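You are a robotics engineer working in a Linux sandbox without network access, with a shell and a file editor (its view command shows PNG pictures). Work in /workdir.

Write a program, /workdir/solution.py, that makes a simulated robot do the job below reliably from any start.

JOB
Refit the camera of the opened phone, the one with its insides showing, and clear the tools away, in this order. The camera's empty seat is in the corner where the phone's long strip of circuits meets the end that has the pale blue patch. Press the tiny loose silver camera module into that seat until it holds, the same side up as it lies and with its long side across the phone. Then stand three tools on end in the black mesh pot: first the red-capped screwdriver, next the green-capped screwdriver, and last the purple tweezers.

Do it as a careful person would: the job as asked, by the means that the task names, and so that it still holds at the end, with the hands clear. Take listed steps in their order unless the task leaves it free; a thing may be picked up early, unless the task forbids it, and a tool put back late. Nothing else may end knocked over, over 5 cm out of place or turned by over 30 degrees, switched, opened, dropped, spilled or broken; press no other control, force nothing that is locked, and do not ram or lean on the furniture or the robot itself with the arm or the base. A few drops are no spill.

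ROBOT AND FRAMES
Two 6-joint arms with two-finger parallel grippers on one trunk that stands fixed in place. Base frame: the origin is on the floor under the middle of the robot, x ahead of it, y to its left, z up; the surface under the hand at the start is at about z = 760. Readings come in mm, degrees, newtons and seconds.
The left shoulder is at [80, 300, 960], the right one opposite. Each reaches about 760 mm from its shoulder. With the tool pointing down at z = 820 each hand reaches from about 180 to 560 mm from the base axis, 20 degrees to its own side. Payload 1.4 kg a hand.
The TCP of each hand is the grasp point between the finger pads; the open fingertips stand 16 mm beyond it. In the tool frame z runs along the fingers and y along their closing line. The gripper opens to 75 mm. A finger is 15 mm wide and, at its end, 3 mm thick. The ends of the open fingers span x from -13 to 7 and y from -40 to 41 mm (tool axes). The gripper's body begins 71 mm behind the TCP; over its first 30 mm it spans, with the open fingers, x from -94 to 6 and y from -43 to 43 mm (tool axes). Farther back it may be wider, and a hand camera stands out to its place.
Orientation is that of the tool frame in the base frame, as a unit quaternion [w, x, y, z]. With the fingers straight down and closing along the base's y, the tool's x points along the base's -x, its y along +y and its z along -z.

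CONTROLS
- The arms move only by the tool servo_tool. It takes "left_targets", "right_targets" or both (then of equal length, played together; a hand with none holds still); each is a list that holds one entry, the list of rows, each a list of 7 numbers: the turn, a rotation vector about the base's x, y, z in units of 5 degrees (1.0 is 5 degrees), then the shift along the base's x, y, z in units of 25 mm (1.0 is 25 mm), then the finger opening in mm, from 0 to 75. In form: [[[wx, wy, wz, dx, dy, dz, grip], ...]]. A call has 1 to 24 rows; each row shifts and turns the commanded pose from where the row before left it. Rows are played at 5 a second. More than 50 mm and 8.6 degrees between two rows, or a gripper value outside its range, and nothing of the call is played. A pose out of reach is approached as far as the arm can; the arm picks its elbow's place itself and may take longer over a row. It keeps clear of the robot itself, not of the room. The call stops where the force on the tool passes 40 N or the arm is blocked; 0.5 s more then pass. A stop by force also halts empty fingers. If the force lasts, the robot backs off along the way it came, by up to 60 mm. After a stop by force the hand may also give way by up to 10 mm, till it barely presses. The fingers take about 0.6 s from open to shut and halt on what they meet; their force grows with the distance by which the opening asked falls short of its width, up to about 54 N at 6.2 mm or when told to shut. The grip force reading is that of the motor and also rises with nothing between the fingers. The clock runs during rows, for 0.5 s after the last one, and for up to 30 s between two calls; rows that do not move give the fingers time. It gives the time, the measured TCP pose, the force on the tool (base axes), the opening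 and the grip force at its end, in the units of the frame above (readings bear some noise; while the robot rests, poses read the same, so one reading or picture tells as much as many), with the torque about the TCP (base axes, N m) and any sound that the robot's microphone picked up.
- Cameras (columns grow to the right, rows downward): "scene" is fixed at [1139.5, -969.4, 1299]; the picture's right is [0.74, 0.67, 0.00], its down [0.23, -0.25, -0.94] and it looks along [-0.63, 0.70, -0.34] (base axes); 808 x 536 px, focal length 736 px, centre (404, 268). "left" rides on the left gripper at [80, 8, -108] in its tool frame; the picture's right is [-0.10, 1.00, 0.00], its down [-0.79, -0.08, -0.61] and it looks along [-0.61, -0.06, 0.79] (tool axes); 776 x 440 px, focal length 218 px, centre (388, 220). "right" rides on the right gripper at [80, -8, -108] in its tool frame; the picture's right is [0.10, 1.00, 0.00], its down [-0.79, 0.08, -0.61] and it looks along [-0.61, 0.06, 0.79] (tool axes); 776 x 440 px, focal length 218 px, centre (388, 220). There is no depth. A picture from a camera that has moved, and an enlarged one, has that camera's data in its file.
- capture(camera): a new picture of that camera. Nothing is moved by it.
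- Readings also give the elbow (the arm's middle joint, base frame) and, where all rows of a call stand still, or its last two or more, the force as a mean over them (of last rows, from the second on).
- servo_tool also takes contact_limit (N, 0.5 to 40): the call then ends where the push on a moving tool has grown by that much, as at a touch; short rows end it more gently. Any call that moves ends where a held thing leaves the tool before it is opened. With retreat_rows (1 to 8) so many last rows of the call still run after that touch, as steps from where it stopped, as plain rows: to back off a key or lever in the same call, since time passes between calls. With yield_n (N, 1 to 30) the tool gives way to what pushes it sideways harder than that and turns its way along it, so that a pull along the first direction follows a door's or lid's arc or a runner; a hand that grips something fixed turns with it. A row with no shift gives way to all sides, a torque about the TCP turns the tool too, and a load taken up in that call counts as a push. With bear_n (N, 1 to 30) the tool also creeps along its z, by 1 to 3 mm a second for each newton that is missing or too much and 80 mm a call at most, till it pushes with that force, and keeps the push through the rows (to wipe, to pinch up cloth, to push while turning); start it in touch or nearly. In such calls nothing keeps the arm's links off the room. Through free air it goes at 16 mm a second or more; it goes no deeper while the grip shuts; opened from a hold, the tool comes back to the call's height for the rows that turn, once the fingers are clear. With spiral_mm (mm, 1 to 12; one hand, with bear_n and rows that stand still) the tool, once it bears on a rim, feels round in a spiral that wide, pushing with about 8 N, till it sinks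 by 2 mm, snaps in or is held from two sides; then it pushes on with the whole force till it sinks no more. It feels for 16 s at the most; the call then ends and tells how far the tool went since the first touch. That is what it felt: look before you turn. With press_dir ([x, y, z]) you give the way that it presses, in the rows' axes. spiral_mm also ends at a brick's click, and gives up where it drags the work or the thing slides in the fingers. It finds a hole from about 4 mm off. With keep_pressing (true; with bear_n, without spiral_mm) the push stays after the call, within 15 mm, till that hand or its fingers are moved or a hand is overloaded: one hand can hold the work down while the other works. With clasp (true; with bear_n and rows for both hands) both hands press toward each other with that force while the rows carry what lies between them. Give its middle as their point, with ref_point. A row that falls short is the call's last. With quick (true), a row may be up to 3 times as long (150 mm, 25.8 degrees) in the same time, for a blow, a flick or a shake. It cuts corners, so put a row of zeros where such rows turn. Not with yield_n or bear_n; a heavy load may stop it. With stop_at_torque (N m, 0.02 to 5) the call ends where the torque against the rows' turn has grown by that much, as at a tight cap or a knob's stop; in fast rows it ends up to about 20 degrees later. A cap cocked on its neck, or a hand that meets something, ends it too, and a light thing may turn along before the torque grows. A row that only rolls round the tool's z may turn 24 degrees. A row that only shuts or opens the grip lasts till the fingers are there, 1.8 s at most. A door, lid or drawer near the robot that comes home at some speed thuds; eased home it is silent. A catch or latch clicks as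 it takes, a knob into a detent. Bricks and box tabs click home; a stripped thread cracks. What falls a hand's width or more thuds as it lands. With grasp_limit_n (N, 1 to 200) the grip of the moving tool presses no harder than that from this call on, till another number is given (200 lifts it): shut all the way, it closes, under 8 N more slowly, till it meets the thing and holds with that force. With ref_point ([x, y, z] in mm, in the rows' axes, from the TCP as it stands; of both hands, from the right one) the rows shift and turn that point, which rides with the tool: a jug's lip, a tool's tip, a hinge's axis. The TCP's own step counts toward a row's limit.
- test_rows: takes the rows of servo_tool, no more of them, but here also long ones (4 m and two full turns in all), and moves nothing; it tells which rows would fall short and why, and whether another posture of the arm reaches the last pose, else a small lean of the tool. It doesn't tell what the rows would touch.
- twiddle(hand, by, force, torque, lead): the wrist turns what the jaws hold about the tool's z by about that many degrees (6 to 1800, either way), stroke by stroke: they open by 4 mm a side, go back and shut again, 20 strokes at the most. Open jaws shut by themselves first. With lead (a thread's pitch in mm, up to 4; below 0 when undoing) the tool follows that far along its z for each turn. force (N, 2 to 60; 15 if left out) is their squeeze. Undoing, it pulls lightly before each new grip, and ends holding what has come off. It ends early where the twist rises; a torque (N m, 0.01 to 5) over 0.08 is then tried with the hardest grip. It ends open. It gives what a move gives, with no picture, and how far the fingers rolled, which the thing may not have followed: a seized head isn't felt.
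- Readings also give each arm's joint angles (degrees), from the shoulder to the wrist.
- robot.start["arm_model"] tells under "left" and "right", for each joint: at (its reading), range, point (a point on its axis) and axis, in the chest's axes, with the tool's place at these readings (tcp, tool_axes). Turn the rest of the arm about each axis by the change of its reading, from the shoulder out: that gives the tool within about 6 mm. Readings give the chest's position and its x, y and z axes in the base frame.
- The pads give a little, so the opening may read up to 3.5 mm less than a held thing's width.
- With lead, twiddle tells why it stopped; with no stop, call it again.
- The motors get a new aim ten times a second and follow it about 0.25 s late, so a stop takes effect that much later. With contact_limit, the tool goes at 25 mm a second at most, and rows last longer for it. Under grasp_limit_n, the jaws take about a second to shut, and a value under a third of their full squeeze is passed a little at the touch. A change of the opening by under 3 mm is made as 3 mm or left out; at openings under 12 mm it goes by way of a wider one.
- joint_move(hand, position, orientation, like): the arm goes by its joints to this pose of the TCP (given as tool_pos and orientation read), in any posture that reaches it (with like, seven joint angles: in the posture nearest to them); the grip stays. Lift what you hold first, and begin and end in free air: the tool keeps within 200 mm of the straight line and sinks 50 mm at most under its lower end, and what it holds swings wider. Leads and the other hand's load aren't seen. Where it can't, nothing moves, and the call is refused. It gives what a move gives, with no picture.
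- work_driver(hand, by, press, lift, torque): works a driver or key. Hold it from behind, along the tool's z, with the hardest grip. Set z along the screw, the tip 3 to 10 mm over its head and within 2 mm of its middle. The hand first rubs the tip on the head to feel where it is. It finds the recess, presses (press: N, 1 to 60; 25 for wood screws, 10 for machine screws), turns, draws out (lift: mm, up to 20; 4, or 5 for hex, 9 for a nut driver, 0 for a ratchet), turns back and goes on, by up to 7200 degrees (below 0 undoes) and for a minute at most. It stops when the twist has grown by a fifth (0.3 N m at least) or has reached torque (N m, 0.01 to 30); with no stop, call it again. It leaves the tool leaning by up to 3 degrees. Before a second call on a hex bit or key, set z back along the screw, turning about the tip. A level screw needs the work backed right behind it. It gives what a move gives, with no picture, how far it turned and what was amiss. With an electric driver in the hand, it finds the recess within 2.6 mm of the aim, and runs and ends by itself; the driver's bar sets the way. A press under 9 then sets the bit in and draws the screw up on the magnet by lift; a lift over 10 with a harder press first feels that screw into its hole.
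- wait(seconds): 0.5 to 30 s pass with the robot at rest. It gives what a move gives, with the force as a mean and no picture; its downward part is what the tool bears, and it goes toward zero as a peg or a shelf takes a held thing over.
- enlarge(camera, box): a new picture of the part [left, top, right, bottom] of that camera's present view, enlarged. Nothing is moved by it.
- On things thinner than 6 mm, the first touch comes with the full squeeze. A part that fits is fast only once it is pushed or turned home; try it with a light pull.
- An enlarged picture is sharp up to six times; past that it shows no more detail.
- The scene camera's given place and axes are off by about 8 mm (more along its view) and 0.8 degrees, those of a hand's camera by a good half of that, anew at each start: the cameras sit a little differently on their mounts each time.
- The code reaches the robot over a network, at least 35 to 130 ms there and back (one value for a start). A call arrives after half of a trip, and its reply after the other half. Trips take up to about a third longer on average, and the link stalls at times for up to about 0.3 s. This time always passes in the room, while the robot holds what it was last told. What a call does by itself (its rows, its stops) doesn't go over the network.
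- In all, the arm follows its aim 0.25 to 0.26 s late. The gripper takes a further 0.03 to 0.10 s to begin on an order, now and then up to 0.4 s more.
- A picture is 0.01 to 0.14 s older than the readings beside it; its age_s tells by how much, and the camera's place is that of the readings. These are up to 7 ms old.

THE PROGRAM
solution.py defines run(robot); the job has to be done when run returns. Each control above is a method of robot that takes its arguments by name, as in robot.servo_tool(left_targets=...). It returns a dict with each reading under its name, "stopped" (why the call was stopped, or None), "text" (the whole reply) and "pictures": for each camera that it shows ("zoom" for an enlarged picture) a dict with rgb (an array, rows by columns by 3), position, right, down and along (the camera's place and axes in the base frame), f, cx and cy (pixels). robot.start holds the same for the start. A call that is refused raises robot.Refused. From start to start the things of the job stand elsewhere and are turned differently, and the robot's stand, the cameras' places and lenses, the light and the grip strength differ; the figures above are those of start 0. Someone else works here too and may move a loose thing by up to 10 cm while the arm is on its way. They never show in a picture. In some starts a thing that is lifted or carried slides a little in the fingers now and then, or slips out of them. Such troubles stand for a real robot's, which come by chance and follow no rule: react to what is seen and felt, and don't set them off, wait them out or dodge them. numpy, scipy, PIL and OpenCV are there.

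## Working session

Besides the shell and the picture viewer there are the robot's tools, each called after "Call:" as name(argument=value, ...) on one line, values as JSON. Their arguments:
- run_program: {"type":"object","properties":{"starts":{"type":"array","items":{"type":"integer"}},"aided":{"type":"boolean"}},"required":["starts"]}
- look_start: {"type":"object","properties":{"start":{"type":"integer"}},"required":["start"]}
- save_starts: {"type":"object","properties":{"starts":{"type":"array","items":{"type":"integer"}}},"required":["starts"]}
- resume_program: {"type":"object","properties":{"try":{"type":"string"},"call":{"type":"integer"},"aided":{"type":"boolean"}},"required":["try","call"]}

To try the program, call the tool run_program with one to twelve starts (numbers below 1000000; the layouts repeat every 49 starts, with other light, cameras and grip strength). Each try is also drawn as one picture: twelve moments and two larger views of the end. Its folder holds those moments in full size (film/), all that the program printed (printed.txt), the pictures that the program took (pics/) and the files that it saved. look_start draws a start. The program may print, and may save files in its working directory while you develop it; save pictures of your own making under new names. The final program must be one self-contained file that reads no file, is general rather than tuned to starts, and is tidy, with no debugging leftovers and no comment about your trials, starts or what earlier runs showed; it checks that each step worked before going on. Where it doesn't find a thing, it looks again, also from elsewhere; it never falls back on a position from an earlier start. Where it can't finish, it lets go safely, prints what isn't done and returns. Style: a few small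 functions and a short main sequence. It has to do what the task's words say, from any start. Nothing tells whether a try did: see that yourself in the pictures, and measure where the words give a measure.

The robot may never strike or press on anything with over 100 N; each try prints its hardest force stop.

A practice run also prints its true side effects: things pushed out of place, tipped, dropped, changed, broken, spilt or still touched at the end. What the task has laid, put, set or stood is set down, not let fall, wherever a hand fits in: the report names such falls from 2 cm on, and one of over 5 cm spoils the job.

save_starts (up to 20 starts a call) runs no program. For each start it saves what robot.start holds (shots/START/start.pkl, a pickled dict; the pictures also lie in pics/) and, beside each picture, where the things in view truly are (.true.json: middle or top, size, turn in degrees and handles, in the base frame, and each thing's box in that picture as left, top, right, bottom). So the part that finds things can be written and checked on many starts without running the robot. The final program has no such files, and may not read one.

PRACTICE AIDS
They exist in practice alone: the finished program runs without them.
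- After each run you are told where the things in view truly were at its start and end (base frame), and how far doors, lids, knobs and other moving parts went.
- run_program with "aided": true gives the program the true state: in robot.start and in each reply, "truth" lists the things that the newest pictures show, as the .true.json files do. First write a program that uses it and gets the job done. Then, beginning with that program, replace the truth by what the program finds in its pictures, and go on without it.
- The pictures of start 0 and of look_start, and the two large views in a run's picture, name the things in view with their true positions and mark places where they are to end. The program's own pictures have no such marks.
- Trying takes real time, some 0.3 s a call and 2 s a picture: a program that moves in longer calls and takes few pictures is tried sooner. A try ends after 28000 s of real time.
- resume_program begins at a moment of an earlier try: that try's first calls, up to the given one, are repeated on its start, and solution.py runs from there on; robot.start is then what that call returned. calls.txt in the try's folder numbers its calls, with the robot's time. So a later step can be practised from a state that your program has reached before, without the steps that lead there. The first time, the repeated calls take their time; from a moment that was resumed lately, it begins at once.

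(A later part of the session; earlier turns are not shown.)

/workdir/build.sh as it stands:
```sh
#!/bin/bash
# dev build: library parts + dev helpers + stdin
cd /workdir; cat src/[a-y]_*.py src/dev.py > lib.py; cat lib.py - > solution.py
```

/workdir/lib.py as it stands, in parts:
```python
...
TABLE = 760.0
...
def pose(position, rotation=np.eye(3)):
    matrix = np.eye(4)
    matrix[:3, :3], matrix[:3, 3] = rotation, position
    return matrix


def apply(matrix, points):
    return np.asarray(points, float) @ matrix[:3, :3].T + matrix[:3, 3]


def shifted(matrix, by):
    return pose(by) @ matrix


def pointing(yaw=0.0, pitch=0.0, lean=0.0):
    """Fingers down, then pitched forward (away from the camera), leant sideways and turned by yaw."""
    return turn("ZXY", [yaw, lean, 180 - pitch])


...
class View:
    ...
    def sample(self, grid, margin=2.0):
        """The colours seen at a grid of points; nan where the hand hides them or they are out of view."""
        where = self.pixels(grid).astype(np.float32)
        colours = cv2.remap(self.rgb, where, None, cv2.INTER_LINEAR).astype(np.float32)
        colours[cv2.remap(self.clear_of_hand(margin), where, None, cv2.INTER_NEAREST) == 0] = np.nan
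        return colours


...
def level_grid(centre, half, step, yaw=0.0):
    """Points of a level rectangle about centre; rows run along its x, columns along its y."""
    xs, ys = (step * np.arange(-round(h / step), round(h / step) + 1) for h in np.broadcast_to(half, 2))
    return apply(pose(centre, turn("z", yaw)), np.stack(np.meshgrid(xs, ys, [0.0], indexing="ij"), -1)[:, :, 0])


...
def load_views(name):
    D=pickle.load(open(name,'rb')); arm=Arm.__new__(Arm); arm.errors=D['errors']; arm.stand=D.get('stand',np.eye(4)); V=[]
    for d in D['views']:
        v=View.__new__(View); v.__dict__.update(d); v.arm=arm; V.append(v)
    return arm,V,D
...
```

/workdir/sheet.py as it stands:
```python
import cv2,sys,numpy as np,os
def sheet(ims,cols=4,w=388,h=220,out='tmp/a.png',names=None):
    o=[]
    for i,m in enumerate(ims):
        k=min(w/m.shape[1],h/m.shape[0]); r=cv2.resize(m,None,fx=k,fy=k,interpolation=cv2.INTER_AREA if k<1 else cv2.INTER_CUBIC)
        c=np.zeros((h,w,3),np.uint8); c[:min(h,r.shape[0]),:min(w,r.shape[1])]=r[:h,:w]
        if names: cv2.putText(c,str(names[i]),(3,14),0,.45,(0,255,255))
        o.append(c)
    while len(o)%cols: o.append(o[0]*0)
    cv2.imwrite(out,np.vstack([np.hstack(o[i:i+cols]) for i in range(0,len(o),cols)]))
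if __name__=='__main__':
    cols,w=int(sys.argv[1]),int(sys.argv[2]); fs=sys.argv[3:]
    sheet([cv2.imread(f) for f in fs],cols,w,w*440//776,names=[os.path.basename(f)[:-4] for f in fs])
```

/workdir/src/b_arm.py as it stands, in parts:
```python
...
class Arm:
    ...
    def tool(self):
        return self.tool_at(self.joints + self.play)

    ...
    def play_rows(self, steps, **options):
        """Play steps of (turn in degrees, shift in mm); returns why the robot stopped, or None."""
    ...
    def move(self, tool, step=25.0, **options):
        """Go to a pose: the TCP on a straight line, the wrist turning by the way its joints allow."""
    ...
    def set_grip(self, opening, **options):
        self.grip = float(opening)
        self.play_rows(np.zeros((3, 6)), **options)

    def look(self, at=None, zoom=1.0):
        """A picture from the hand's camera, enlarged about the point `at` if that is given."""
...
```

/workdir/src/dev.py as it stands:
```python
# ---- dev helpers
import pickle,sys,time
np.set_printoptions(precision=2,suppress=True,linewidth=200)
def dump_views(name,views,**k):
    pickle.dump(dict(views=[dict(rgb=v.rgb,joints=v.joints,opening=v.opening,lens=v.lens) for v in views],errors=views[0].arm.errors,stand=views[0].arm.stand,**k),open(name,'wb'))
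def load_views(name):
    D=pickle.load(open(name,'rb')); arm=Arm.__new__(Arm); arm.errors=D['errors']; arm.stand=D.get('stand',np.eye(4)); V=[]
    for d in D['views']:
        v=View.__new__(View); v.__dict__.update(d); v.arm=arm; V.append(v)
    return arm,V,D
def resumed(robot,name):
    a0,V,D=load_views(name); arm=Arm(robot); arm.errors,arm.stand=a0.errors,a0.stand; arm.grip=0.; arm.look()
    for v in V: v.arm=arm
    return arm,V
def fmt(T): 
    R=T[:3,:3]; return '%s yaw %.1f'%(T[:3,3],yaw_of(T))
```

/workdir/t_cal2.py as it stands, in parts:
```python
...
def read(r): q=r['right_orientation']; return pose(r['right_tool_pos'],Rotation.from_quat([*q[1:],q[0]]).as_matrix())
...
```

View /workdir/tmp/a.png

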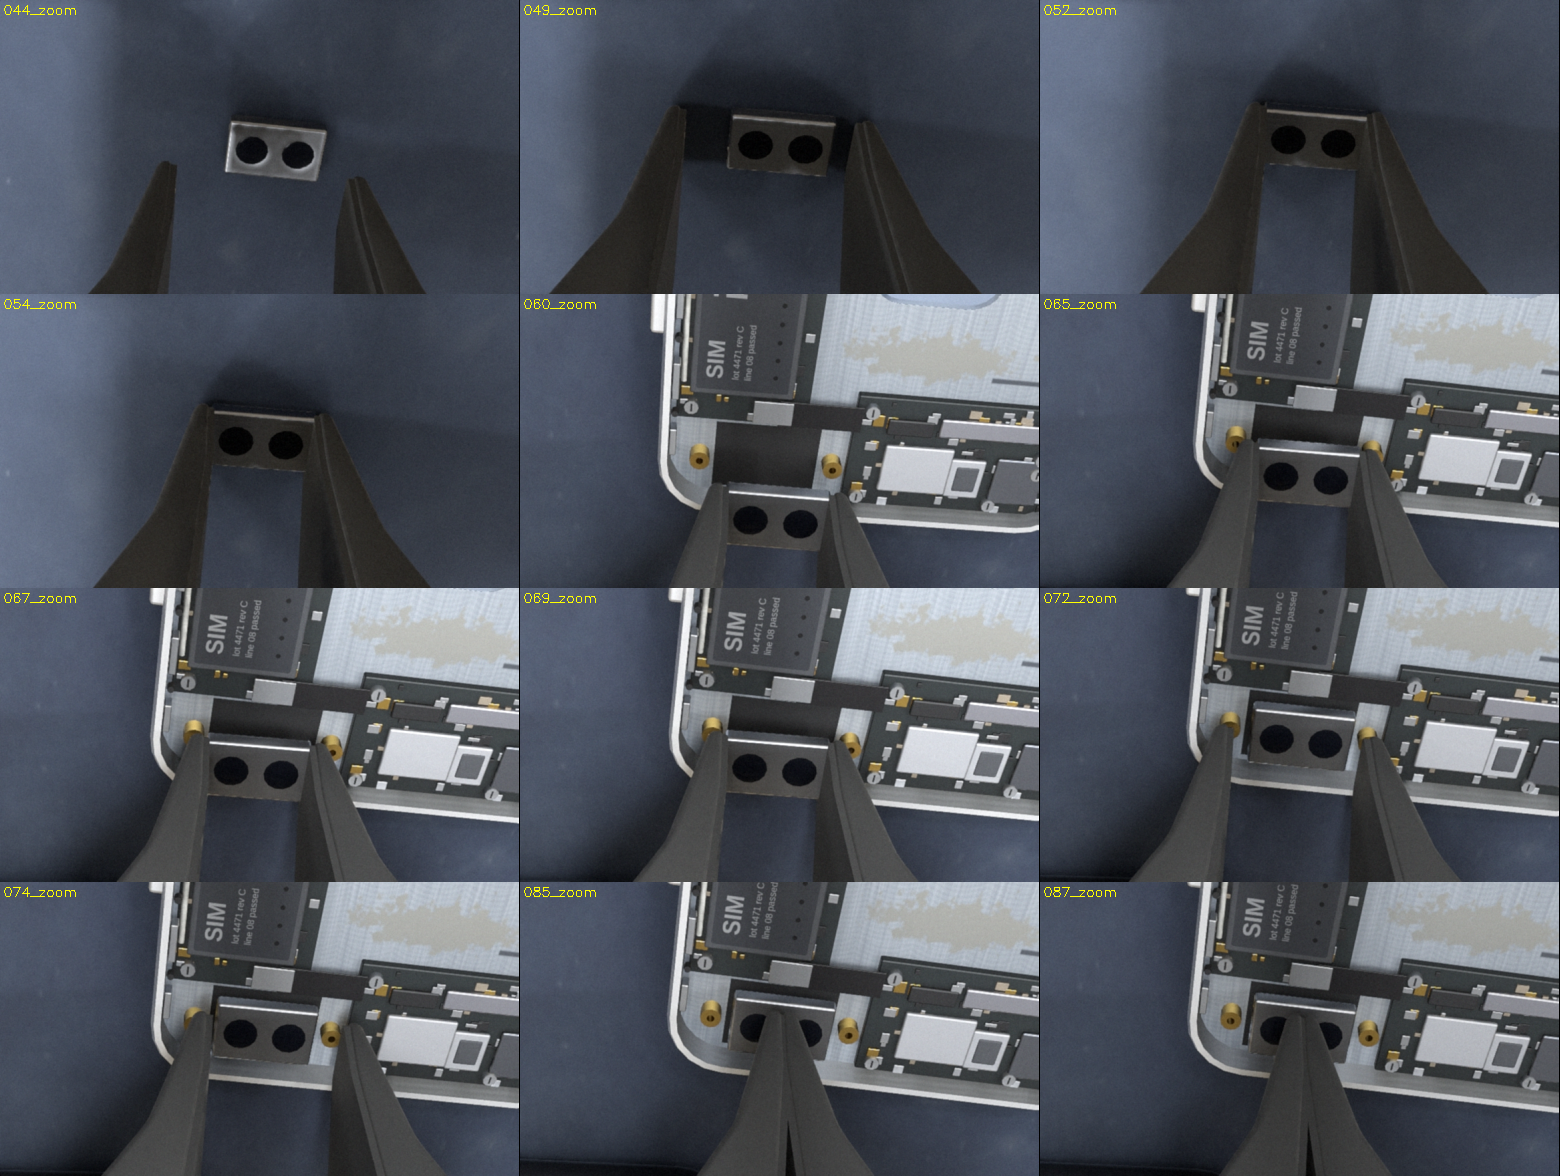

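View /workdir/runs/010_start21/film.png

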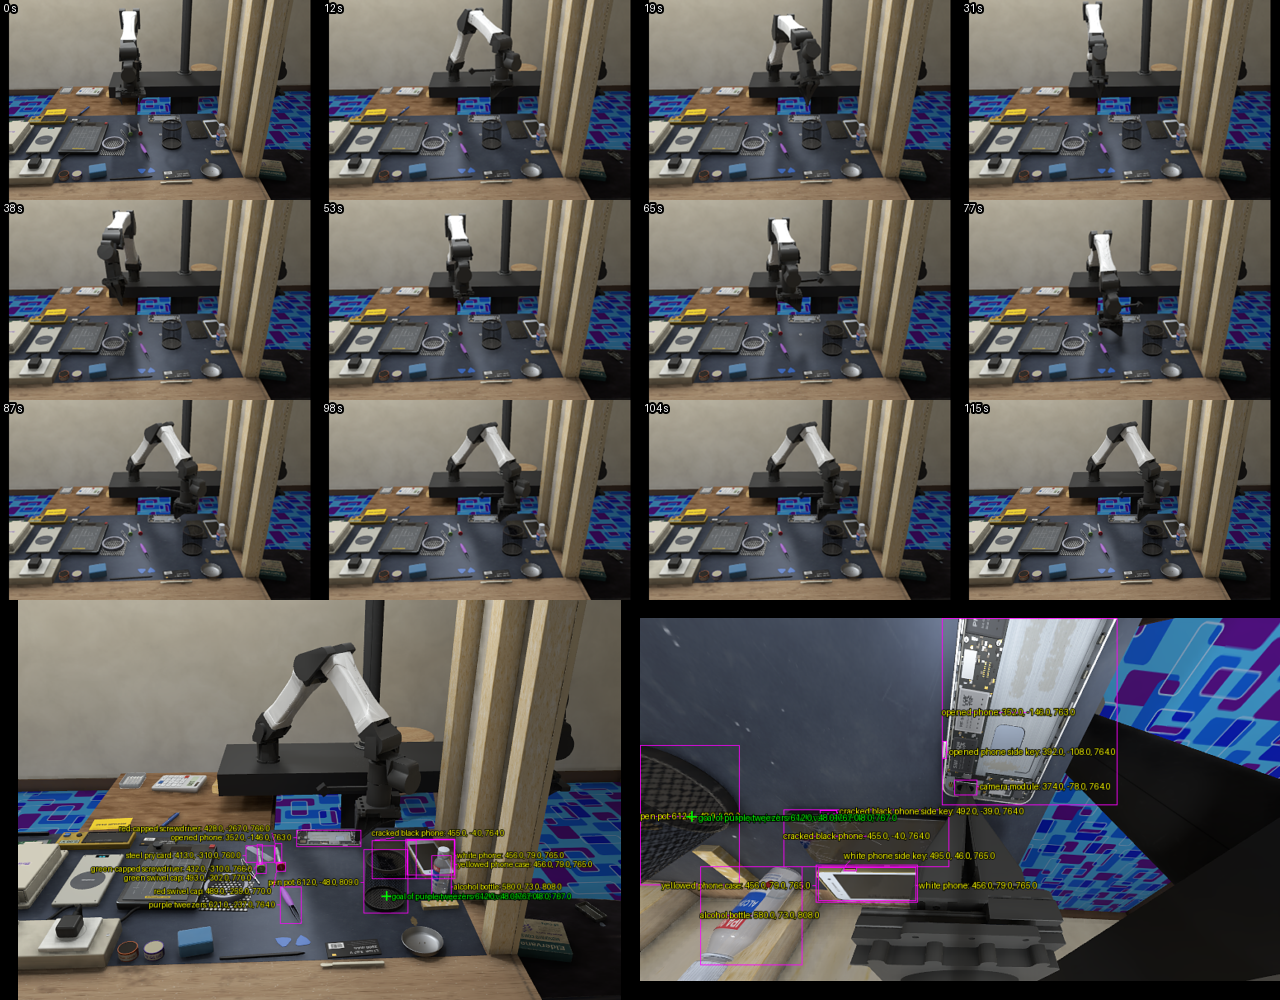

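```bash
cd /workdir; tail -32 runs/010_start21/calls.txt | tr '\n' ';' | cut -c1-1500; echo; python -c "
import json
d=json.load(open('shots/0/pics/000_right.true.json')); print({k:v for k,v in d.items() if k!='things'})"
```

```text
39 77.1 s servo_tool;40 77.2 s enlarge;41 78.9 s servo_tool;42 79.1 s enlarge;43 81.7 s servo_tool;44 87.2 s servo_tool;45 88.6 s servo_tool;46 89.4 s servo_tool;47 89.5 s enlarge;48 91.2 s servo_tool;49 92.0 s servo_tool;50 92.9 s servo_tool;51 93.0 s enlarge;52 95.0 s servo_tool;53 95.1 s enlarge;54 96.8 s servo_tool;55 96.9 s enlarge;56 98.1 s servo_tool;57 98.2 s enlarge;58 99.3 s servo_tool;59 99.5 s enlarge;60 102.4 s servo_tool;61 103.2 s servo_tool;62 104.0 s servo_tool;63 104.8 s servo_tool;64 107.0 s servo_tool;65 109.2 s servo_tool;66 111.5 s servo_tool;67 113.7 s servo_tool;68 113.8 s enlarge;69 114.8 s servo_tool;70 114.9 s enlarge;

{'time_s': 0.0}
```

```bash
cd /workdir
./build.sh <<'E'
def run(robot):
    arm,V=resumed(robot,'/workdir/tmp/cal21.pkl'); log=[]
    def tru(r): return [ {k:v for k,v in t.items() if k not in('box','name')} for t in r.get('truth',[]) if 'module' in t['name']]
    def bear(f,n=5,**k):
        arm.play_rows(np.zeros((n,6)),bear_n=f,**k); print('  bear',f,'tip',apply(arm.tool(),[1,0,16]),arm.reply.get('right_mean force'),arm.reply['stopped'],[l for l in arm.reply['text'].split('\n') if 'right' not in l and 'left' not in l and 'chest' not in l and 'clock' not in l and 'truth' not in l])
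    print(tru(robot.capture(camera='right')))
    for f in (3,6,10,15,20,25,30,30,1): bear(f,8)
    print(list(arm.reply.keys()))
    print(tru(robot.capture(camera='right')))
    for i in range(2): arm.move(shifted(arm.tool(),[0,0,15])); print(arm.tool()[:3,3])
    print(tru(robot.capture(camera='right')))
    arm.look(np.array([380,-80,763.]),6)
E
```

```text
(no output)
```

Call:
resume_program(try="010_start21", call=63, aided=true)

```text
start 21: the program ran to its end; ended at 127 s after 16 calls; force stops 0; side effects: none; picture: runs/011_start21/film.png
truly, at the start (base frame, mm): opened phone middle [352.0, -146.0, 763.0], turned -93.0 degrees; red-capped screwdriver middle [428.0, -267.0, 766.0], turned 87.0 degrees; pen pot middle [566.0, -127.0, 809.0], turned -63.0 degrees; green-capped screwdriver middle [432.0, -310.0, 766.0], turned 87.0 degrees; purple tweezers middle [621.0, -237.0, 764.0], turned 18.0 degrees; steel pry card middle [413.0, -310.0, 760.0], turned -138.0 degrees; green swivel cap middle [493.0, -302.0, 770.0], turned to -2.9 degrees (shut 0.0, open 360.0); red swivel cap middle [489.0, -259.0, 770.0], turned to -2.9 degrees (shut 0.0, open 360.0); heating plate switch middle [413.0, -418.0, 780.0], turned to -11.0 degrees (shut -11.0, open 11.0); steel tweezers leg middle [498.0, -329.0, 763.0], turned to -0.0 degrees (shut 0.0, open 1.0); steel tweezers middle [493.0, -325.0, 763.0], turned -154.0 degrees; camera module middle [490.0, -170.0, 761.0], turned -82.0 degrees; tape roll middle [566.0, -370.0, 770.0], turned -160.0 degrees; bubble wrap middle [582.0, -366.0, 761.0], its own corners [[533.0, -314.0, 761.0], [527.0, -410.0, 761.0], [630.0, -418.0, 761.0], [637.0, -322.0, 761.0]], 100% lying open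; screen heating plate middle [511.0, -494.0, 771.0], turned -93.0 degrees; white phone middle [456.0, 79.0, 765.0], turned -85.0 degrees
truly, at the end (base frame, mm): opened phone middle [353.0, -146.0, 763.0], turned -93.0 degrees; red-capped screwdriver middle [428.0, -267.0, 766.0], turned 87.0 degrees; pen pot middle [612.0, -48.0, 809.0], turned -64.0 degrees; green-capped screwdriver middle [432.0, -310.0, 766.0], turned 87.0 degrees; purple tweezers middle [621.0, -237.0, 764.0], turned 18.0 degrees; camera module middle [374.0, -78.0, 764.0], turned 88.0 degrees; opened phone side key middle [392.0, -108.0, 764.0], slid to -0.0 (shut 0.0, open 1.0); cracked black phone middle [455.0, -4.0, 764.0], turned -88.0 degrees; cracked black phone side key middle [492.0, -39.0, 764.0], slid to -0.0 (shut 0.0, open 1.0); white phone side key middle [495.0, 46.0, 765.0], slid to -0.0 (shut 0.0, open 1.0); white phone middle [456.0, 79.0, 765.0], turned -85.0 degrees; yellowed phone case middle [456.0, 79.0, 765.0], turned -85.0 degrees; red swivel cap middle [489.0, -259.0, 770.0], turned to -2.9 degrees (shut 0.0, open 360.0); steel pry card middle [413.0, -310.0, 760.0], turned -138.0 degrees; green swivel cap middle [493.0, -302.0, 770.0], turned to -2.9 degrees (shut 0.0, open 360.0); alcohol bottle middle [580.0, 73.0, 808.0], turned 14.0 degrees
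truly, parts that move: green swivel cap turns from 0 (shut) to 360 (open) degrees: -2.9 at the start, -2.9 to -2.9 on the way, -2.9 at the end; red swivel cap turns from 0 (shut) to 360 (open) degrees: -2.9 at the start, -2.9 to -2.9 on the way, -2.9 at the end; heating plate switch turns from -11 (shut) to 11 (open) degrees: -11 at the start, -11 to -11 on the way, -11 at the end; steel tweezers leg turns from 0 (shut) to 1 (open) degrees: -0 at the start, -0 to -0 on the way, -0 at the end; opened phone side key slides from 0 (shut) to 1 (open) mm: -0 at the start, -0 to -0 on the way, -0 at the end; purple tweezers leg turns from 0 (shut) to 1 (open) degrees: -0 at the start, -0 to -0 on the way, -0 at the end; white phone side key slides from 0 (shut) to 1 (open) mm: -0 at the start, -0 to -0 on the way, -0 at the end; cracked black phone side key slides from 0 (shut) to 1 (open) mm: -0 at the start, -0 to -0 on the way, -0 at the end
[{'centre': [373.0, -78.0, 764.0], 'size': [10.0, 16.0, 3.0], 'yaw': 88.0, 'tilt': 0, 'foot_top_z': [762.0, 765.0]}]
  bear 3 tip [380.34 -80.99 770.82] [3.47, 3.05, 4.15] None []
  bear 6 tip [380.28 -81.04 770.42] [2.73, 3.03, 8.09] None []
  bear 10 tip [380.23 -81.2  769.45] [1.07, 1.94, 11.07] None []
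  bear 15 tip [380.35 -81.11 769.35] [-1.0, -0.16, 14.9] None []
  bear 20 tip [380.91 -81.61 768.97] [-3.33, -1.36, 19.44] None []
  bear 25 tip [380.92 -81.47 768.38] [-5.54, -2.45, 24.02] None []
  bear 30 tip [380.51 -81.39 767.48] [-6.94, -3.16, 28.93] None []
  bear 30 tip [380.61 -81.41 767.02] [-7.38, -3.0, 30.29] None []
  bear 1 tip [380.54 -80.96 770.11] [-0.52, 2.33, 15.78] None []
['stopped', 'text', 'clock', 'left_tool_pos', 'left_orientation', 'left_wrist_force', 'left_mean force', 'left_torque', 'left_gripper_width', 'left_gripper_force', 'left_joint angles', 'left_elbow', 'right_tool_pos', 'right_orientation', 'right_wrist_force', 'right_mean force', 'right_torque', 'right_gripper_width', 'right_gripper_force', 'right_joint angles', 'right_elbow', "right joints allow a turn about the tool's z of", 'chest position', 'chest axes', 'truth', 'pictures']
[{'centre': [374.0, -78.0, 764.0], 'size': [10.0, 16.0, 3.0], 'yaw': 88.0, 'tilt': 0, 'foot_top_z': [762.0, 765.0]}]
[380.25 -79.3  786.64]
[377.46 -79.67 787.88]
[{'centre': [374.0, -78.0, 764.0], 'size': [10.0, 16.0, 3.0], 'yaw': 88.0, 'tilt': 0, 'foot_top_z': [762.0, 765.0]}]
```

```bash
cd /workdir; ./build.sh <<'E'
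def run(robot):
    arm,V=resumed(robot,'/workdir/tmp/cal21.pkl'); log=[]; home=arm.tool(); home[2,3]=795
    def tru(r): return [ (t['centre'],t['yaw'],t['foot_top_z']) for t in r.get('truth',[]) if t['name'] in('camera module','opened phone')]
    def bear(f,rows=np.zeros((8,6)),**k):
        arm.play_rows(rows,bear_n=f,**k); print('  bear',f,'tip',apply(arm.tool(),[1,0,16]),arm.reply.get('right_wrist_force'),arm.reply['stopped'],[l for l in arm.reply['text'].split('\n') if 'right' not in l and 'left' not in l and 'chest' not in l and 'clock' not in l and 'truth' not in l])
    def go(g,n=5):
        for i in range(n):
            arm.move(g)
            if np.linalg.norm(arm.tool()[:3,3]-g[:3,3])<.8: break
    def see(tag):
        for i in range(6):
            if arm.tool()[2,3]>800: break
            arm.move(shifted(arm.tool(),[0,0,20]))
        go(shifted(home,[0,6,18]),2); r=robot.enlarge(camera='right',box=[300,100,400,200]) if 0 else None
        log.append(arm.look(np.array([380,-80,763.]),8)); print(tag,tru(robot.capture(camera='right'))); go(home)
    def drag(d):
        bear(2); bear(2,np.array([[0,0,0,*d,0]]*8)/8)
    see('start'); drag([-7,0]); see('drag -x'); drag([7,0]); see('drag +x')
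    bear(10); bear(30,np.zeros((12,6))); bear(1,np.zeros((12,6))); see('pressed'); drag([-7,0]); see('drag -x'); drag([0,-7]); see('drag -y')
    dump_views('log.pkl',log)
E
```

```text
(no output)
```

Call:
resume_program(try="010_start21", call=63, aided=true)

```text
start 21: the program ran to its end; ended at 179 s after 75 calls; force stops 0; side effects: none; picture: runs/012_start21/film.png
truly, at the start (base frame, mm): opened phone middle [352.0, -146.0, 763.0], turned -93.0 degrees; red-capped screwdriver middle [428.0, -267.0, 766.0], turned 87.0 degrees; pen pot middle [566.0, -127.0, 809.0], turned -63.0 degrees; green-capped screwdriver middle [432.0, -310.0, 766.0], turned 87.0 degrees; purple tweezers middle [621.0, -237.0, 764.0], turned 18.0 degrees; steel pry card middle [413.0, -310.0, 760.0], turned -138.0 degrees; green swivel cap middle [493.0, -302.0, 770.0], turned to -2.9 degrees (shut 0.0, open 360.0); red swivel cap middle [489.0, -259.0, 770.0], turned to -2.9 degrees (shut 0.0, open 360.0); heating plate switch middle [413.0, -418.0, 780.0], turned to -11.0 degrees (shut -11.0, open 11.0); steel tweezers leg middle [498.0, -329.0, 763.0], turned to -0.0 degrees (shut 0.0, open 1.0); steel tweezers middle [493.0, -325.0, 763.0], turned -154.0 degrees; camera module middle [490.0, -170.0, 761.0], turned -82.0 degrees; tape roll middle [566.0, -370.0, 770.0], turned -160.0 degrees; bubble wrap middle [582.0, -366.0, 761.0], its own corners [[533.0, -314.0, 761.0], [527.0, -410.0, 761.0], [630.0, -418.0, 761.0], [637.0, -322.0, 761.0]], 100% lying open; screen heating plate middle [511.0, -494.0, 771.0], turned -93.0 degrees; white phone middle [456.0, 79.0, 765.0], turned -85.0 degrees
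truly, at the end (base frame, mm): opened phone middle [352.0, -146.0, 763.0], turned -93.0 degrees; red-capped screwdriver middle [428.0, -267.0, 766.0], turned 87.0 degrees; pen pot middle [612.0, -48.0, 809.0], turned -64.0 degrees; green-capped screwdriver middle [432.0, -310.0, 766.0], turned 87.0 degrees; purple tweezers middle [621.0, -237.0, 764.0], turned 18.0 degrees; camera module middle [374.0, -78.0, 764.0], turned 88.0 degrees; opened phone side key middle [392.0, -108.0, 764.0], slid to -0.0 (shut 0.0, open 1.0); cracked black phone middle [455.0, -4.0, 764.0], turned -88.0 degrees; cracked black phone side key middle [492.0, -39.0, 764.0], slid to -0.0 (shut 0.0, open 1.0); white phone side key middle [495.0, 46.0, 765.0], slid to -0.0 (shut 0.0, open 1.0); white phone middle [456.0, 79.0, 765.0], turned -85.0 degrees; yellowed phone case middle [456.0, 79.0, 765.0], turned -85.0 degrees; red swivel cap middle [489.0, -259.0, 770.0], turned to -2.9 degrees (shut 0.0, open 360.0); steel pry card middle [413.0, -310.0, 760.0], turned -138.0 degrees; alcohol bottle middle [580.0, 73.0, 808.0], turned 14.0 degrees; green swivel cap middle [493.0, -302.0, 770.0], turned to -2.9 degrees (shut 0.0, open 360.0)
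truly, parts that move: green swivel cap turns from 0 (shut) to 360 (open) degrees: -2.9 at the start, -2.9 to -2.9 on the way, -2.9 at the end; red swivel cap turns from 0 (shut) to 360 (open) degrees: -2.9 at the start, -2.9 to -2.9 on the way, -2.9 at the end; heating plate switch turns from -11 (shut) to 11 (open) degrees: -11 at the start, -11 to -11 on the way, -11 at the end; steel tweezers leg turns from 0 (shut) to 1 (open) degrees: -0 at the start, -0 to -0 on the way, -0 at the end; opened phone side key slides from 0 (shut) to 1 (open) mm: -0 at the start, -0 to -0 on the way, -0 at the end; cracked black phone side key slides from 0 (shut) to 1 (open) mm: -0 at the start, -0 to -0 on the way, -0 at the end; white phone side key slides from 0 (shut) to 1 (open) mm: -0 at the start, -0 to -0 on the way, -0 at the end
start [([352.0, -146.0, 763.0], -93.0, [760.0, 767.0]), ([373.0, -78.0, 764.0], 88.0, [762.0, 765.0])]
  bear 2 tip [382.83 -77.81 770.99] [0.2, 0.5, 4.0] None []
  bear 2 tip [382.4  -78.31 770.33] [3.5, 2.3, 5.5] None []
drag -x [([352.0, -146.0, 763.0], -93.0, [760.0, 767.0]), ([374.0, -78.0, 764.0], 88.0, [762.0, 765.0])]
  bear 2 tip [381.15 -80.47 771.01] [0.3, 0.8, 4.5] None []
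  bear 2 tip [381.65 -80.44 770.48] [-4.0, -2.0, 4.9] None []
drag +x [([352.0, -146.0, 763.0], -93.0, [760.0, 767.0]), ([374.0, -78.0, 764.0], 88.0, [762.0, 765.0])]
  bear 10 tip [382.65 -79.55 770.29] [-0.3, 0.6, 9.7] None []
  bear 30 tip [382.74 -80.25 767.78] [-7.0, -2.1, 29.5] None []
  bear 1 tip [382.76 -80.22 770.1 ] [0.6, 2.0, 7.0] None []
pressed [([352.0, -146.0, 763.0], -93.0, [760.0, 767.0]), ([374.0, -78.0, 764.0], 88.0, [762.0, 765.0])]
  bear 2 tip [381.33 -79.43 771.01] [-1.0, -0.7, 4.3] None []
  bear 2 tip [380.73 -79.99 770.4 ] [2.9, 2.2, 5.7] None []
drag -x [([352.0, -146.0, 763.0], -93.0, [760.0, 767.0]), ([374.0, -78.0, 764.0], 88.0, [762.0, 765.0])]
  bear 2 tip [380.84 -79.79 770.75] [-1.1, 0.6, 4.9] None []
  bear 2 tip [380.69 -80.52 770.36] [1.6, 4.1, 5.6] None []
drag -y [([352.0, -146.0, 763.0], -93.0, [760.0, 767.0]), ([374.0, -78.0, 764.0], 88.0, [762.0, 765.0])]
```

```bash
cd /workdir; python - <<'E'
s=open('solution.py').read()
i=s.index("    see('start')")
s=s[:i]+'''    see('start'); drag([0,-20]); see('drag -y'); drag([0,20]); see('drag +y'); drag([-20,0]); see('drag -x'); drag([20,0]); see('drag +x')
    bear(10); bear(30,np.zeros((12,6))); bear(1,np.zeros((12,6))); see('pressed'); drag([0,-20]); see('drag -y'); drag([-20,0]); see('drag -x')
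    dump_views('log.pkl',log)
'''
open('solution.py','w').write(s)
E
```

```text
(no output)
```

Call:
resume_program(try="010_start21", call=63, aided=true)

```text
start 21: the program ran to its end; ended at 208 s after 103 calls; force stops 0; side effects: none; picture: runs/013_start21/film.png
truly, at the start (base frame, mm): opened phone middle [352.0, -146.0, 763.0], turned -93.0 degrees; red-capped screwdriver middle [428.0, -267.0, 766.0], turned 87.0 degrees; pen pot middle [566.0, -127.0, 809.0], turned -63.0 degrees; green-capped screwdriver middle [432.0, -310.0, 766.0], turned 87.0 degrees; purple tweezers middle [621.0, -237.0, 764.0], turned 18.0 degrees; steel pry card middle [413.0, -310.0, 760.0], turned -138.0 degrees; green swivel cap middle [493.0, -302.0, 770.0], turned to -2.9 degrees (shut 0.0, open 360.0); red swivel cap middle [489.0, -259.0, 770.0], turned to -2.9 degrees (shut 0.0, open 360.0); heating plate switch middle [413.0, -418.0, 780.0], turned to -11.0 degrees (shut -11.0, open 11.0); steel tweezers leg middle [498.0, -329.0, 763.0], turned to -0.0 degrees (shut 0.0, open 1.0); steel tweezers middle [493.0, -325.0, 763.0], turned -154.0 degrees; camera module middle [490.0, -170.0, 761.0], turned -82.0 degrees; tape roll middle [566.0, -370.0, 770.0], turned -160.0 degrees; bubble wrap middle [582.0, -366.0, 761.0], its own corners [[533.0, -314.0, 761.0], [527.0, -410.0, 761.0], [630.0, -418.0, 761.0], [637.0, -322.0, 761.0]], 100% lying open; screen heating plate middle [511.0, -494.0, 771.0], turned -93.0 degrees; white phone middle [456.0, 79.0, 765.0], turned -85.0 degrees
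truly, at the end (base frame, mm): opened phone middle [356.0, -152.0, 763.0], turned -95.0 degrees; red-capped screwdriver middle [428.0, -267.0, 766.0], turned 87.0 degrees; pen pot middle [612.0, -48.0, 809.0], turned -64.0 degrees; green-capped screwdriver middle [432.0, -310.0, 766.0], turned 87.0 degrees; purple tweezers middle [621.0, -237.0, 764.0], turned 18.0 degrees; camera module middle [380.0, -86.0, 764.0], turned 86.0 degrees; opened phone side key middle [397.0, -116.0, 764.0], slid to -0.0 (shut 0.0, open 1.0); cracked black phone middle [455.0, -4.0, 764.0], turned -88.0 degrees; cracked black phone side key middle [492.0, -39.0, 764.0], slid to -0.0 (shut 0.0, open 1.0); white phone side key middle [495.0, 46.0, 765.0], slid to -0.0 (shut 0.0, open 1.0); white phone middle [456.0, 79.0, 765.0], turned -85.0 degrees; yellowed phone case middle [456.0, 79.0, 765.0], turned -85.0 degrees; red swivel cap middle [489.0, -259.0, 770.0], turned to -2.9 degrees (shut 0.0, open 360.0); steel pry card middle [413.0, -310.0, 760.0], turned -138.0 degrees; alcohol bottle middle [580.0, 73.0, 808.0], turned 14.0 degrees; green swivel cap middle [493.0, -302.0, 770.0], turned to -2.9 degrees (shut 0.0, open 360.0)
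truly, parts that move: green swivel cap turns from 0 (shut) to 360 (open) degrees: -2.9 at the start, -2.9 to -2.9 on the way, -2.9 at the end; red swivel cap turns from 0 (shut) to 360 (open) degrees: -2.9 at the start, -2.9 to -2.9 on the way, -2.9 at the end; heating plate switch turns from -11 (shut) to 11 (open) degrees: -11 at the start, -11 to -11 on the way, -11 at the end; steel tweezers leg turns from 0 (shut) to 1 (open) degrees: -0 at the start, -0 to -0 on the way, -0 at the end; opened phone side key slides from 0 (shut) to 1 (open) mm: -0 at the start, -0 to -0 on the way, -0 at the end; cracked black phone side key slides from 0 (shut) to 1 (open) mm: -0 at the start, -0 to -0 on the way, -0 at the end; white phone side key slides from 0 (shut) to 1 (open) mm: -0 at the start, -0 to -0 on the way, -0 at the end
start [([352.0, -146.0, 763.0], -93.0, [760.0, 767.0]), ([373.0, -78.0, 764.0], 88.0, [762.0, 765.0])]
  bear 2 tip [383.06 -78.13 770.74] [-1.4, -0.7, 5.2] None []
  bear 2 tip [385.15 -84.7  770.05] [-0.5, 3.3, 6.0] None []
drag -y [([353.0, -149.0, 763.0], -93.0, [760.0, 767.0]), ([375.0, -81.0, 764.0], 87.0, [762.0, 765.0])]
  bear 2 tip [384.   -77.34 770.97] [-0.6, 0.2, 3.5] None []
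  bear 2 tip [383.82 -73.18 770.51] [-3.2, -6.2, 4.4] None []
drag +y [([353.0, -148.0, 763.0], -93.0, [760.0, 767.0]), ([375.0, -81.0, 764.0], 88.0, [762.0, 765.0])]
  bear 2 tip [383.82 -78.79 771.05] [1.2, 0.4, 4.9] None []
  bear 2 tip [380.86 -79.34 770.5 ] [3.7, 1.6, 4.6] None []
drag -x [([353.0, -149.0, 763.0], -93.0, [760.0, 767.0]), ([375.0, -81.0, 764.0], 88.0, [762.0, 765.0])]
  bear 2 tip [380.73 -80.5  770.77] [-2.0, -1.0, 4.4] None []
  bear 2 tip [392.52 -81.22 770.92] [-5.3, -2.4, 4.4] None []
drag +x [([355.0, -148.0, 763.0], -94.0, [760.0, 767.0]), ([379.0, -81.0, 764.0], 86.0, [762.0, 765.0])]
  bear 10 tip [383.06 -78.59 770.52] [0.6, 1.4, 8.5] None []
  bear 30 tip [383.54 -79.64 768.12] [-7.3, -2.6, 28.4] None []
  bear 1 tip [383.51 -79.66 769.95] [-1.3, 2.6, 7.8] None []
pressed [([355.0, -148.0, 763.0], -94.0, [760.0, 767.0]), ([379.0, -81.0, 764.0], 86.0, [762.0, 765.0])]
  bear 2 tip [381.86 -79.46 770.72] [-1.0, -0.9, 5.1] None []
  bear 2 tip [384.1  -86.74 770.26] [0.1, 2.8, 6.3] None []
drag -y [([357.0, -152.0, 763.0], -95.0, [760.0, 767.0]), ([381.0, -85.0, 764.0], 85.0, [762.0, 765.0])]
  bear 2 tip [383.41 -79.02 770.9 ] [-0.3, 0.6, 4.2] None []
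  bear 2 tip [380.68 -79.75 770.48] [5.6, 1.9, 6.0] None []
drag -x [([356.0, -152.0, 763.0], -95.0, [760.0, 767.0]), ([380.0, -86.0, 764.0], 86.0, [762.0, 765.0])]
```

```bash
cd /workdir; cat > t_seatlog.py <<'E'
from lib import *
from sheet import sheet
arm,V,D=load_views(sys.argv[1]); c=[float(a) for a in sys.argv[2:5]]
ims=[(255*(np.nan_to_num(v.sample(level_grid([c[0],c[1],762],[13,20],.1,c[2]),0))[::-1,::-1,::-1]/255)**.7).astype(np.uint8) for v in V]
sheet(ims,4,400,260,names=list(range(len(ims))))
E
python t_seatlog.py runs/013_start21/log.pkl 380 -80 -90
```

```text
(no output)
```

View /workdir/tmp/a.png

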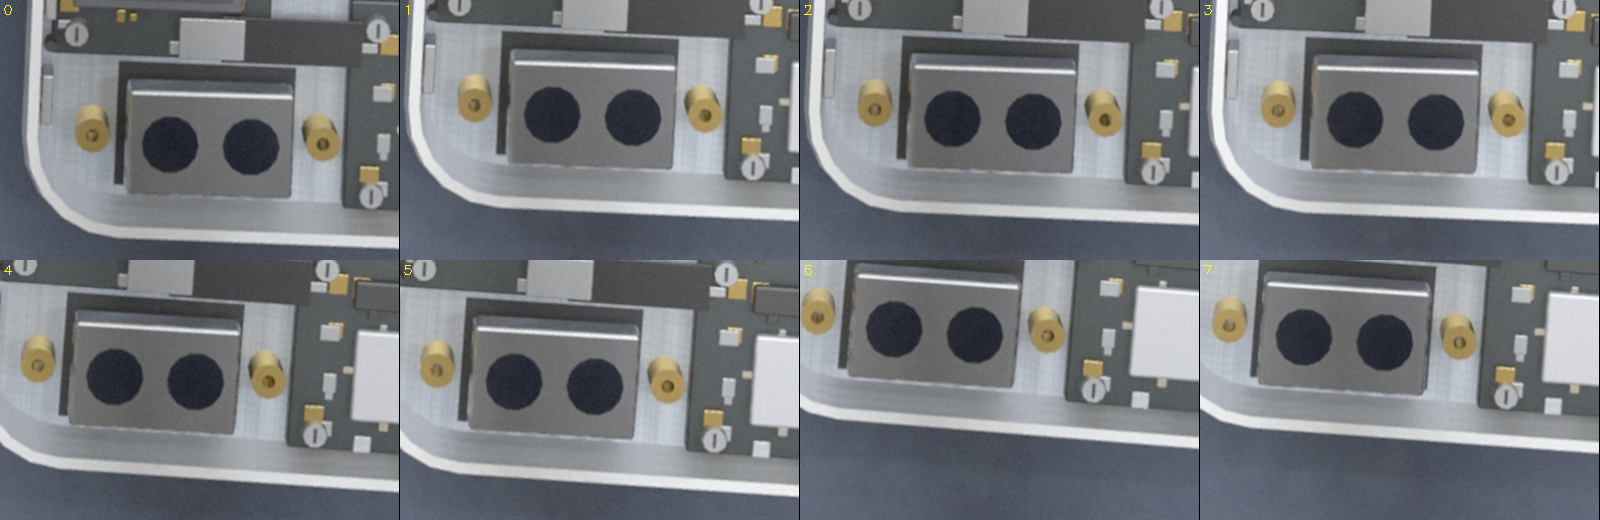

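```bash
cd /workdir; cat >> src/dev.py <<'E'
KNOWN=('clock','left_','right_tool_pos','right_orientation','right_wrist_force','right_mean force','right_torque','right_gripper','right_joint angles','right_elbow','right joints allow','chest ','truth')
def odd(reply): return [l[:200] for l in reply['text'].split('\n') if not l.startswith(KNOWN)]
E
./build.sh <<'E'
def run(robot):
    arm,V=resumed(robot,'/workdir/tmp/cal21.pkl'); log=[]; arm.grip=0
    def tru(): return [ (t['centre'],t['yaw'],t['tilt'],t['foot_top_z']) for t in robot.capture(camera='right').get('truth',[]) if t['name'] in('camera module',)]
    def bear(f,rows=np.zeros((8,6)),**k):
        arm.play_rows(rows,bear_n=f,**k); print('  bear',f,'tip',apply(arm.tool(),[1,0,16]),arm.reply.get('right_wrist_force'),arm.reply['stopped'],odd(arm.reply),tru())
    def go(g,n=5):
        for i in range(n):
            arm.move(g)
            if odd(arm.reply): print(odd(arm.reply))
            if np.linalg.norm(arm.tool()[:3,3]-g[:3,3])<.8: break
    def see(): log.append(arm.look(np.array([380,-80,763.]),8))
    home=arm.tool()
    bear(3,np.zeros((5,6))); bear(8,np.zeros((5,6))); see()
    arm.set_grip(21); print('open',odd(arm.reply),tru()); see(); bear(1)
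    for i in range(6):
        if arm.tool()[2,3]>800: break
        arm.move(shifted(arm.tool(),[0,0,20]))
    go(shifted(home,[0,6,20]),2); see(); arm.set_grip(0)
    for f in (1,3,6,12,30):
        go(shifted(home,[0,-1,2])); bear(f,np.zeros((12,6))); 
        if f>3: bear(1,np.zeros((12,6)))
        for i in range(6):
            if arm.tool()[2,3]>800: break
            arm.move(shifted(arm.tool(),[0,0,20]))
        go(shifted(home,[0,6,20]),2); see()
    dump_views('log.pkl',log)
E
```

```text
(no output)
```

Call:
resume_program(try="010_start21", call=51, aided=true)

```text
start 21: the program ran to its end; ended at 172 s after 83 calls; force stops 0; side effects: none; picture: runs/014_start21/film.png
truly, at the start (base frame, mm): opened phone middle [352.0, -146.0, 763.0], turned -93.0 degrees; red-capped screwdriver middle [428.0, -267.0, 766.0], turned 87.0 degrees; pen pot middle [566.0, -127.0, 809.0], turned -63.0 degrees; green-capped screwdriver middle [432.0, -310.0, 766.0], turned 87.0 degrees; purple tweezers middle [621.0, -237.0, 764.0], turned 18.0 degrees; steel pry card middle [413.0, -310.0, 760.0], turned -138.0 degrees; green swivel cap middle [493.0, -302.0, 770.0], turned to -2.9 degrees (shut 0.0, open 360.0); red swivel cap middle [489.0, -259.0, 770.0], turned to -2.9 degrees (shut 0.0, open 360.0); heating plate switch middle [413.0, -418.0, 780.0], turned to -11.0 degrees (shut -11.0, open 11.0); steel tweezers leg middle [498.0, -329.0, 763.0], turned to -0.0 degrees (shut 0.0, open 1.0); steel tweezers middle [493.0, -325.0, 763.0], turned -154.0 degrees; camera module middle [490.0, -170.0, 761.0], turned -82.0 degrees; tape roll middle [566.0, -370.0, 770.0], turned -160.0 degrees; bubble wrap middle [582.0, -366.0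, 761.0], its own corners [[533.0, -314.0, 761.0], [527.0, -410.0, 761.0], [630.0, -418.0, 761.0], [637.0, -322.0, 761.0]], 100% lying open; screen heating plate middle [511.0, -494.0, 771.0], turned -93.0 degrees; white phone middle [456.0, 79.0, 765.0], turned -85.0 degrees
truly, at the end (base frame, mm): opened phone middle [352.0, -146.0, 763.0], turned -93.0 degrees; red-capped screwdriver middle [428.0, -267.0, 766.0], turned 87.0 degrees; pen pot middle [612.0, -48.0, 809.0], turned -64.0 degrees; green-capped screwdriver middle [432.0, -310.0, 766.0], turned 87.0 degrees; purple tweezers middle [621.0, -237.0, 764.0], turned 18.0 degrees; camera module middle [375.0, -77.0, 764.0], turned 90.0 degrees; opened phone side key middle [392.0, -108.0, 764.0], slid to -0.0 (shut 0.0, open 1.0); cracked black phone middle [455.0, -4.0, 764.0], turned -88.0 degrees; cracked black phone side key middle [492.0, -39.0, 764.0], slid to -0.0 (shut 0.0, open 1.0); white phone side key middle [495.0, 46.0, 765.0], slid to -0.0 (shut 0.0, open 1.0); white phone middle [456.0, 79.0, 765.0], turned -85.0 degrees; yellowed phone case middle [456.0, 79.0, 765.0], turned -85.0 degrees; red swivel cap middle [489.0, -259.0, 770.0], turned to -2.9 degrees (shut 0.0, open 360.0); alcohol bottle middle [580.0, 73.0, 808.0], turned 14.0 degrees; steel pry card middle [413.0, -310.0, 760.0], turned -138.0 degrees; lid middle [580.0, 73.0, 852.0], turned 14.0 degrees
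truly, parts that move: green swivel cap turns from 0 (shut) to 360 (open) degrees: -2.9 at the start, -2.9 to -2.9 on the way, -2.9 at the end; red swivel cap turns from 0 (shut) to 360 (open) degrees: -2.9 at the start, -2.9 to -2.9 on the way, -2.9 at the end; heating plate switch turns from -11 (shut) to 11 (open) degrees: -11 at the start, -11 to -11 on the way, -11 at the end; steel tweezers leg turns from 0 (shut) to 1 (open) degrees: -0 at the start, -0 to -0 on the way, -0 at the end; opened phone side key slides from 0 (shut) to 1 (open) mm: -0 at the start, -0 to -0 on the way, -0 at the end; purple tweezers leg turns from 0 (shut) to 1 (open) degrees: -0 at the start, -0 to -0 on the way, -0 at the end; white phone side key slides from 0 (shut) to 1 (open) mm: -0 at the start, -0 to -0 on the way, -0 at the end; cracked black phone side key slides from 0 (shut) to 1 (open) mm: -0 at the start, -0 to -0 on the way, -0 at the end
  bear 3 tip [380.48 -78.82 770.82] [-1.3, -1.6, 4.3] None [] [([375.0, -77.0, 768.0], 90.0, 1, [767.0, 770.0])]
  bear 8 tip [380.64 -78.74 770.33] [-0.9, -0.6, 9.2] None [] [([375.0, -77.0, 768.0], 90.0, 1, [767.0, 770.0])]
open [] [([375.0, -77.0, 764.0], 90.0, 0, [762.0, 765.0])]
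  bear 1 tip [380.6  -79.98 770.57] [-0.6, 0.7, 5.4] None [] [([375.0, -77.0, 764.0], 90.0, 0, [762.0, 765.0])]
  bear 1 tip [378.61 -80.83 770.84] [-0.2, 0.9, 4.3] None [] [([375.0, -77.0, 764.0], 90.0, 0, [762.0, 765.0])]
  bear 3 tip [378.51 -80.87 770.69] [2.1, 3.3, 6.5] None [] [([375.0, -77.0, 764.0], 90.0, 0, [762.0, 765.0])]
  bear 6 tip [382.38 -77.69 770.4 ] [-0.4, 0.2, 8.1] None [] [([375.0, -77.0, 764.0], 90.0, 0, [762.0, 765.0])]
  bear 1 tip [382.41 -77.66 770.58] [0.1, 0.1, 5.2] None [] [([375.0, -77.0, 764.0], 90.0, 0, [762.0, 765.0])]
  bear 12 tip [380.94 -79.31 769.69] [-1.4, 0.1, 14.2] None [] [([375.0, -77.0, 764.0], 90.0, 0, [762.0, 765.0])]
  bear 1 tip [380.95 -79.3  770.16] [-0.8, 0.1, 6.3] None [] [([375.0, -77.0, 764.0], 90.0, 0, [762.0, 765.0])]
  bear 30 tip [382.23 -79.8  768.44] [-4.2, -1.6, 26.6] None [] [([375.0, -77.0, 764.0], 90.0, 0, [762.0, 765.0])]
  bear 1 tip [382.2 -79.8 770.2] [-0.4, 1.6, 7.8] None [] [([375.0, -77.0, 764.0], 90.0, 0, [762.0, 765.0])]
```

```bash
cd /workdir; python t_seatlog.py runs/014_start21/log.pkl 380 -80 -90
```

```text
(no output)
```

View /workdir/tmp/a.png

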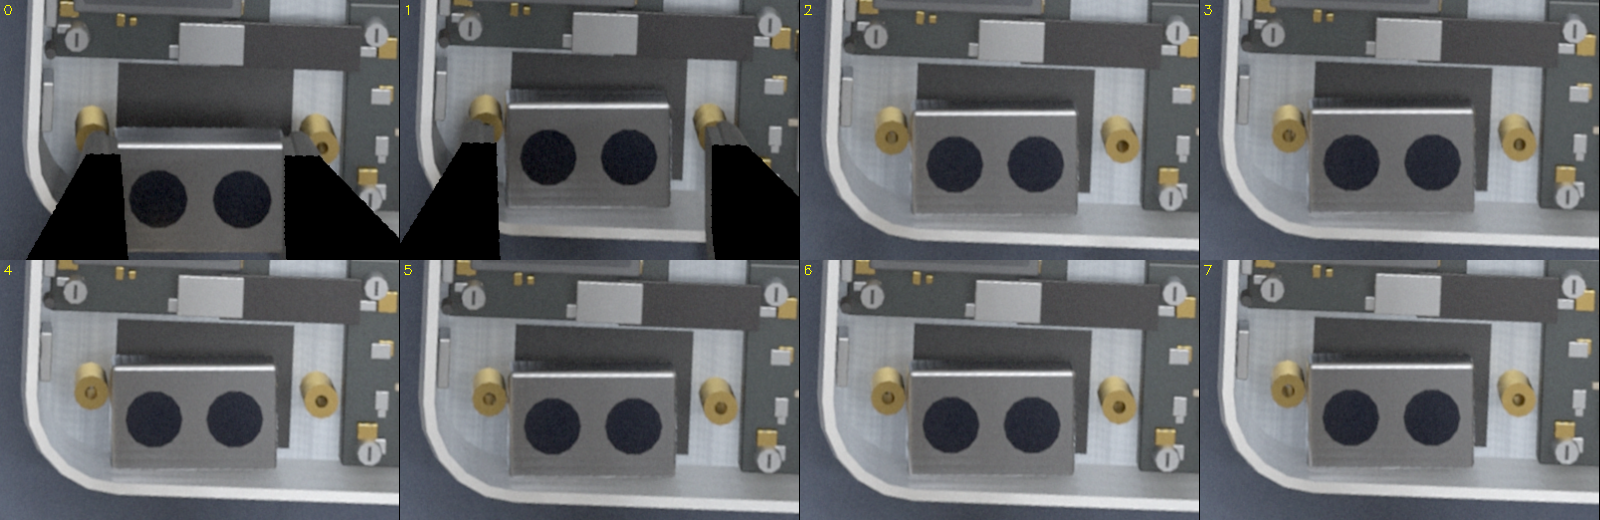

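```bash
cd /workdir
tail -1 runs/014_start21/calls.txt; ./build.sh <<'E'
def run(robot):
    arm,V=resumed(robot,'/workdir/tmp/cal21.pkl'); log=[]; arm.grip=0
    def tru(): return [ (t['centre'],t['yaw'],t['tilt'],t['foot_top_z']) for t in robot.capture(camera='right').get('truth',[]) if t['name'] in('camera module',)]
    def bear(f,rows=np.zeros((8,6)),**k):
        arm.play_rows(rows,bear_n=f,**k); print('  bear',f,'tip',apply(arm.tool(),[1,0,16]),arm.reply.get('right_wrist_force'),arm.reply['stopped'],odd(arm.reply),tru())
    def go(g,n=5):
        for i in range(n):
            arm.move(g)
            if odd(arm.reply): print(odd(arm.reply))
            if np.linalg.norm(arm.tool()[:3,3]-g[:3,3])<.8: break
    def see(): log.append(arm.look(np.array([380,-80,763.]),8))
    def tipat(p,yaw,h): return pose([p[0],p[1],TABLE+h],pointing(yaw))@pose([-1,0,-16])
    go(tipat([380,-80],0,40),2); see()
    for f in (1,6,12,20,30):
        go(tipat([379,-80],0,15)); bear(f,np.zeros((12,6))); 
        if f>3: bear(1,np.zeros((12,6)))
        for i in range(6):
            if arm.tool()[2,3]>800: break
            arm.move(shifted(arm.tool(),[0,0,20]))
        go(tipat([380,-80],0,40),2); see()
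    dump_views('log.pkl',log)
E
```

```text
134 172.4 s enlarge
```

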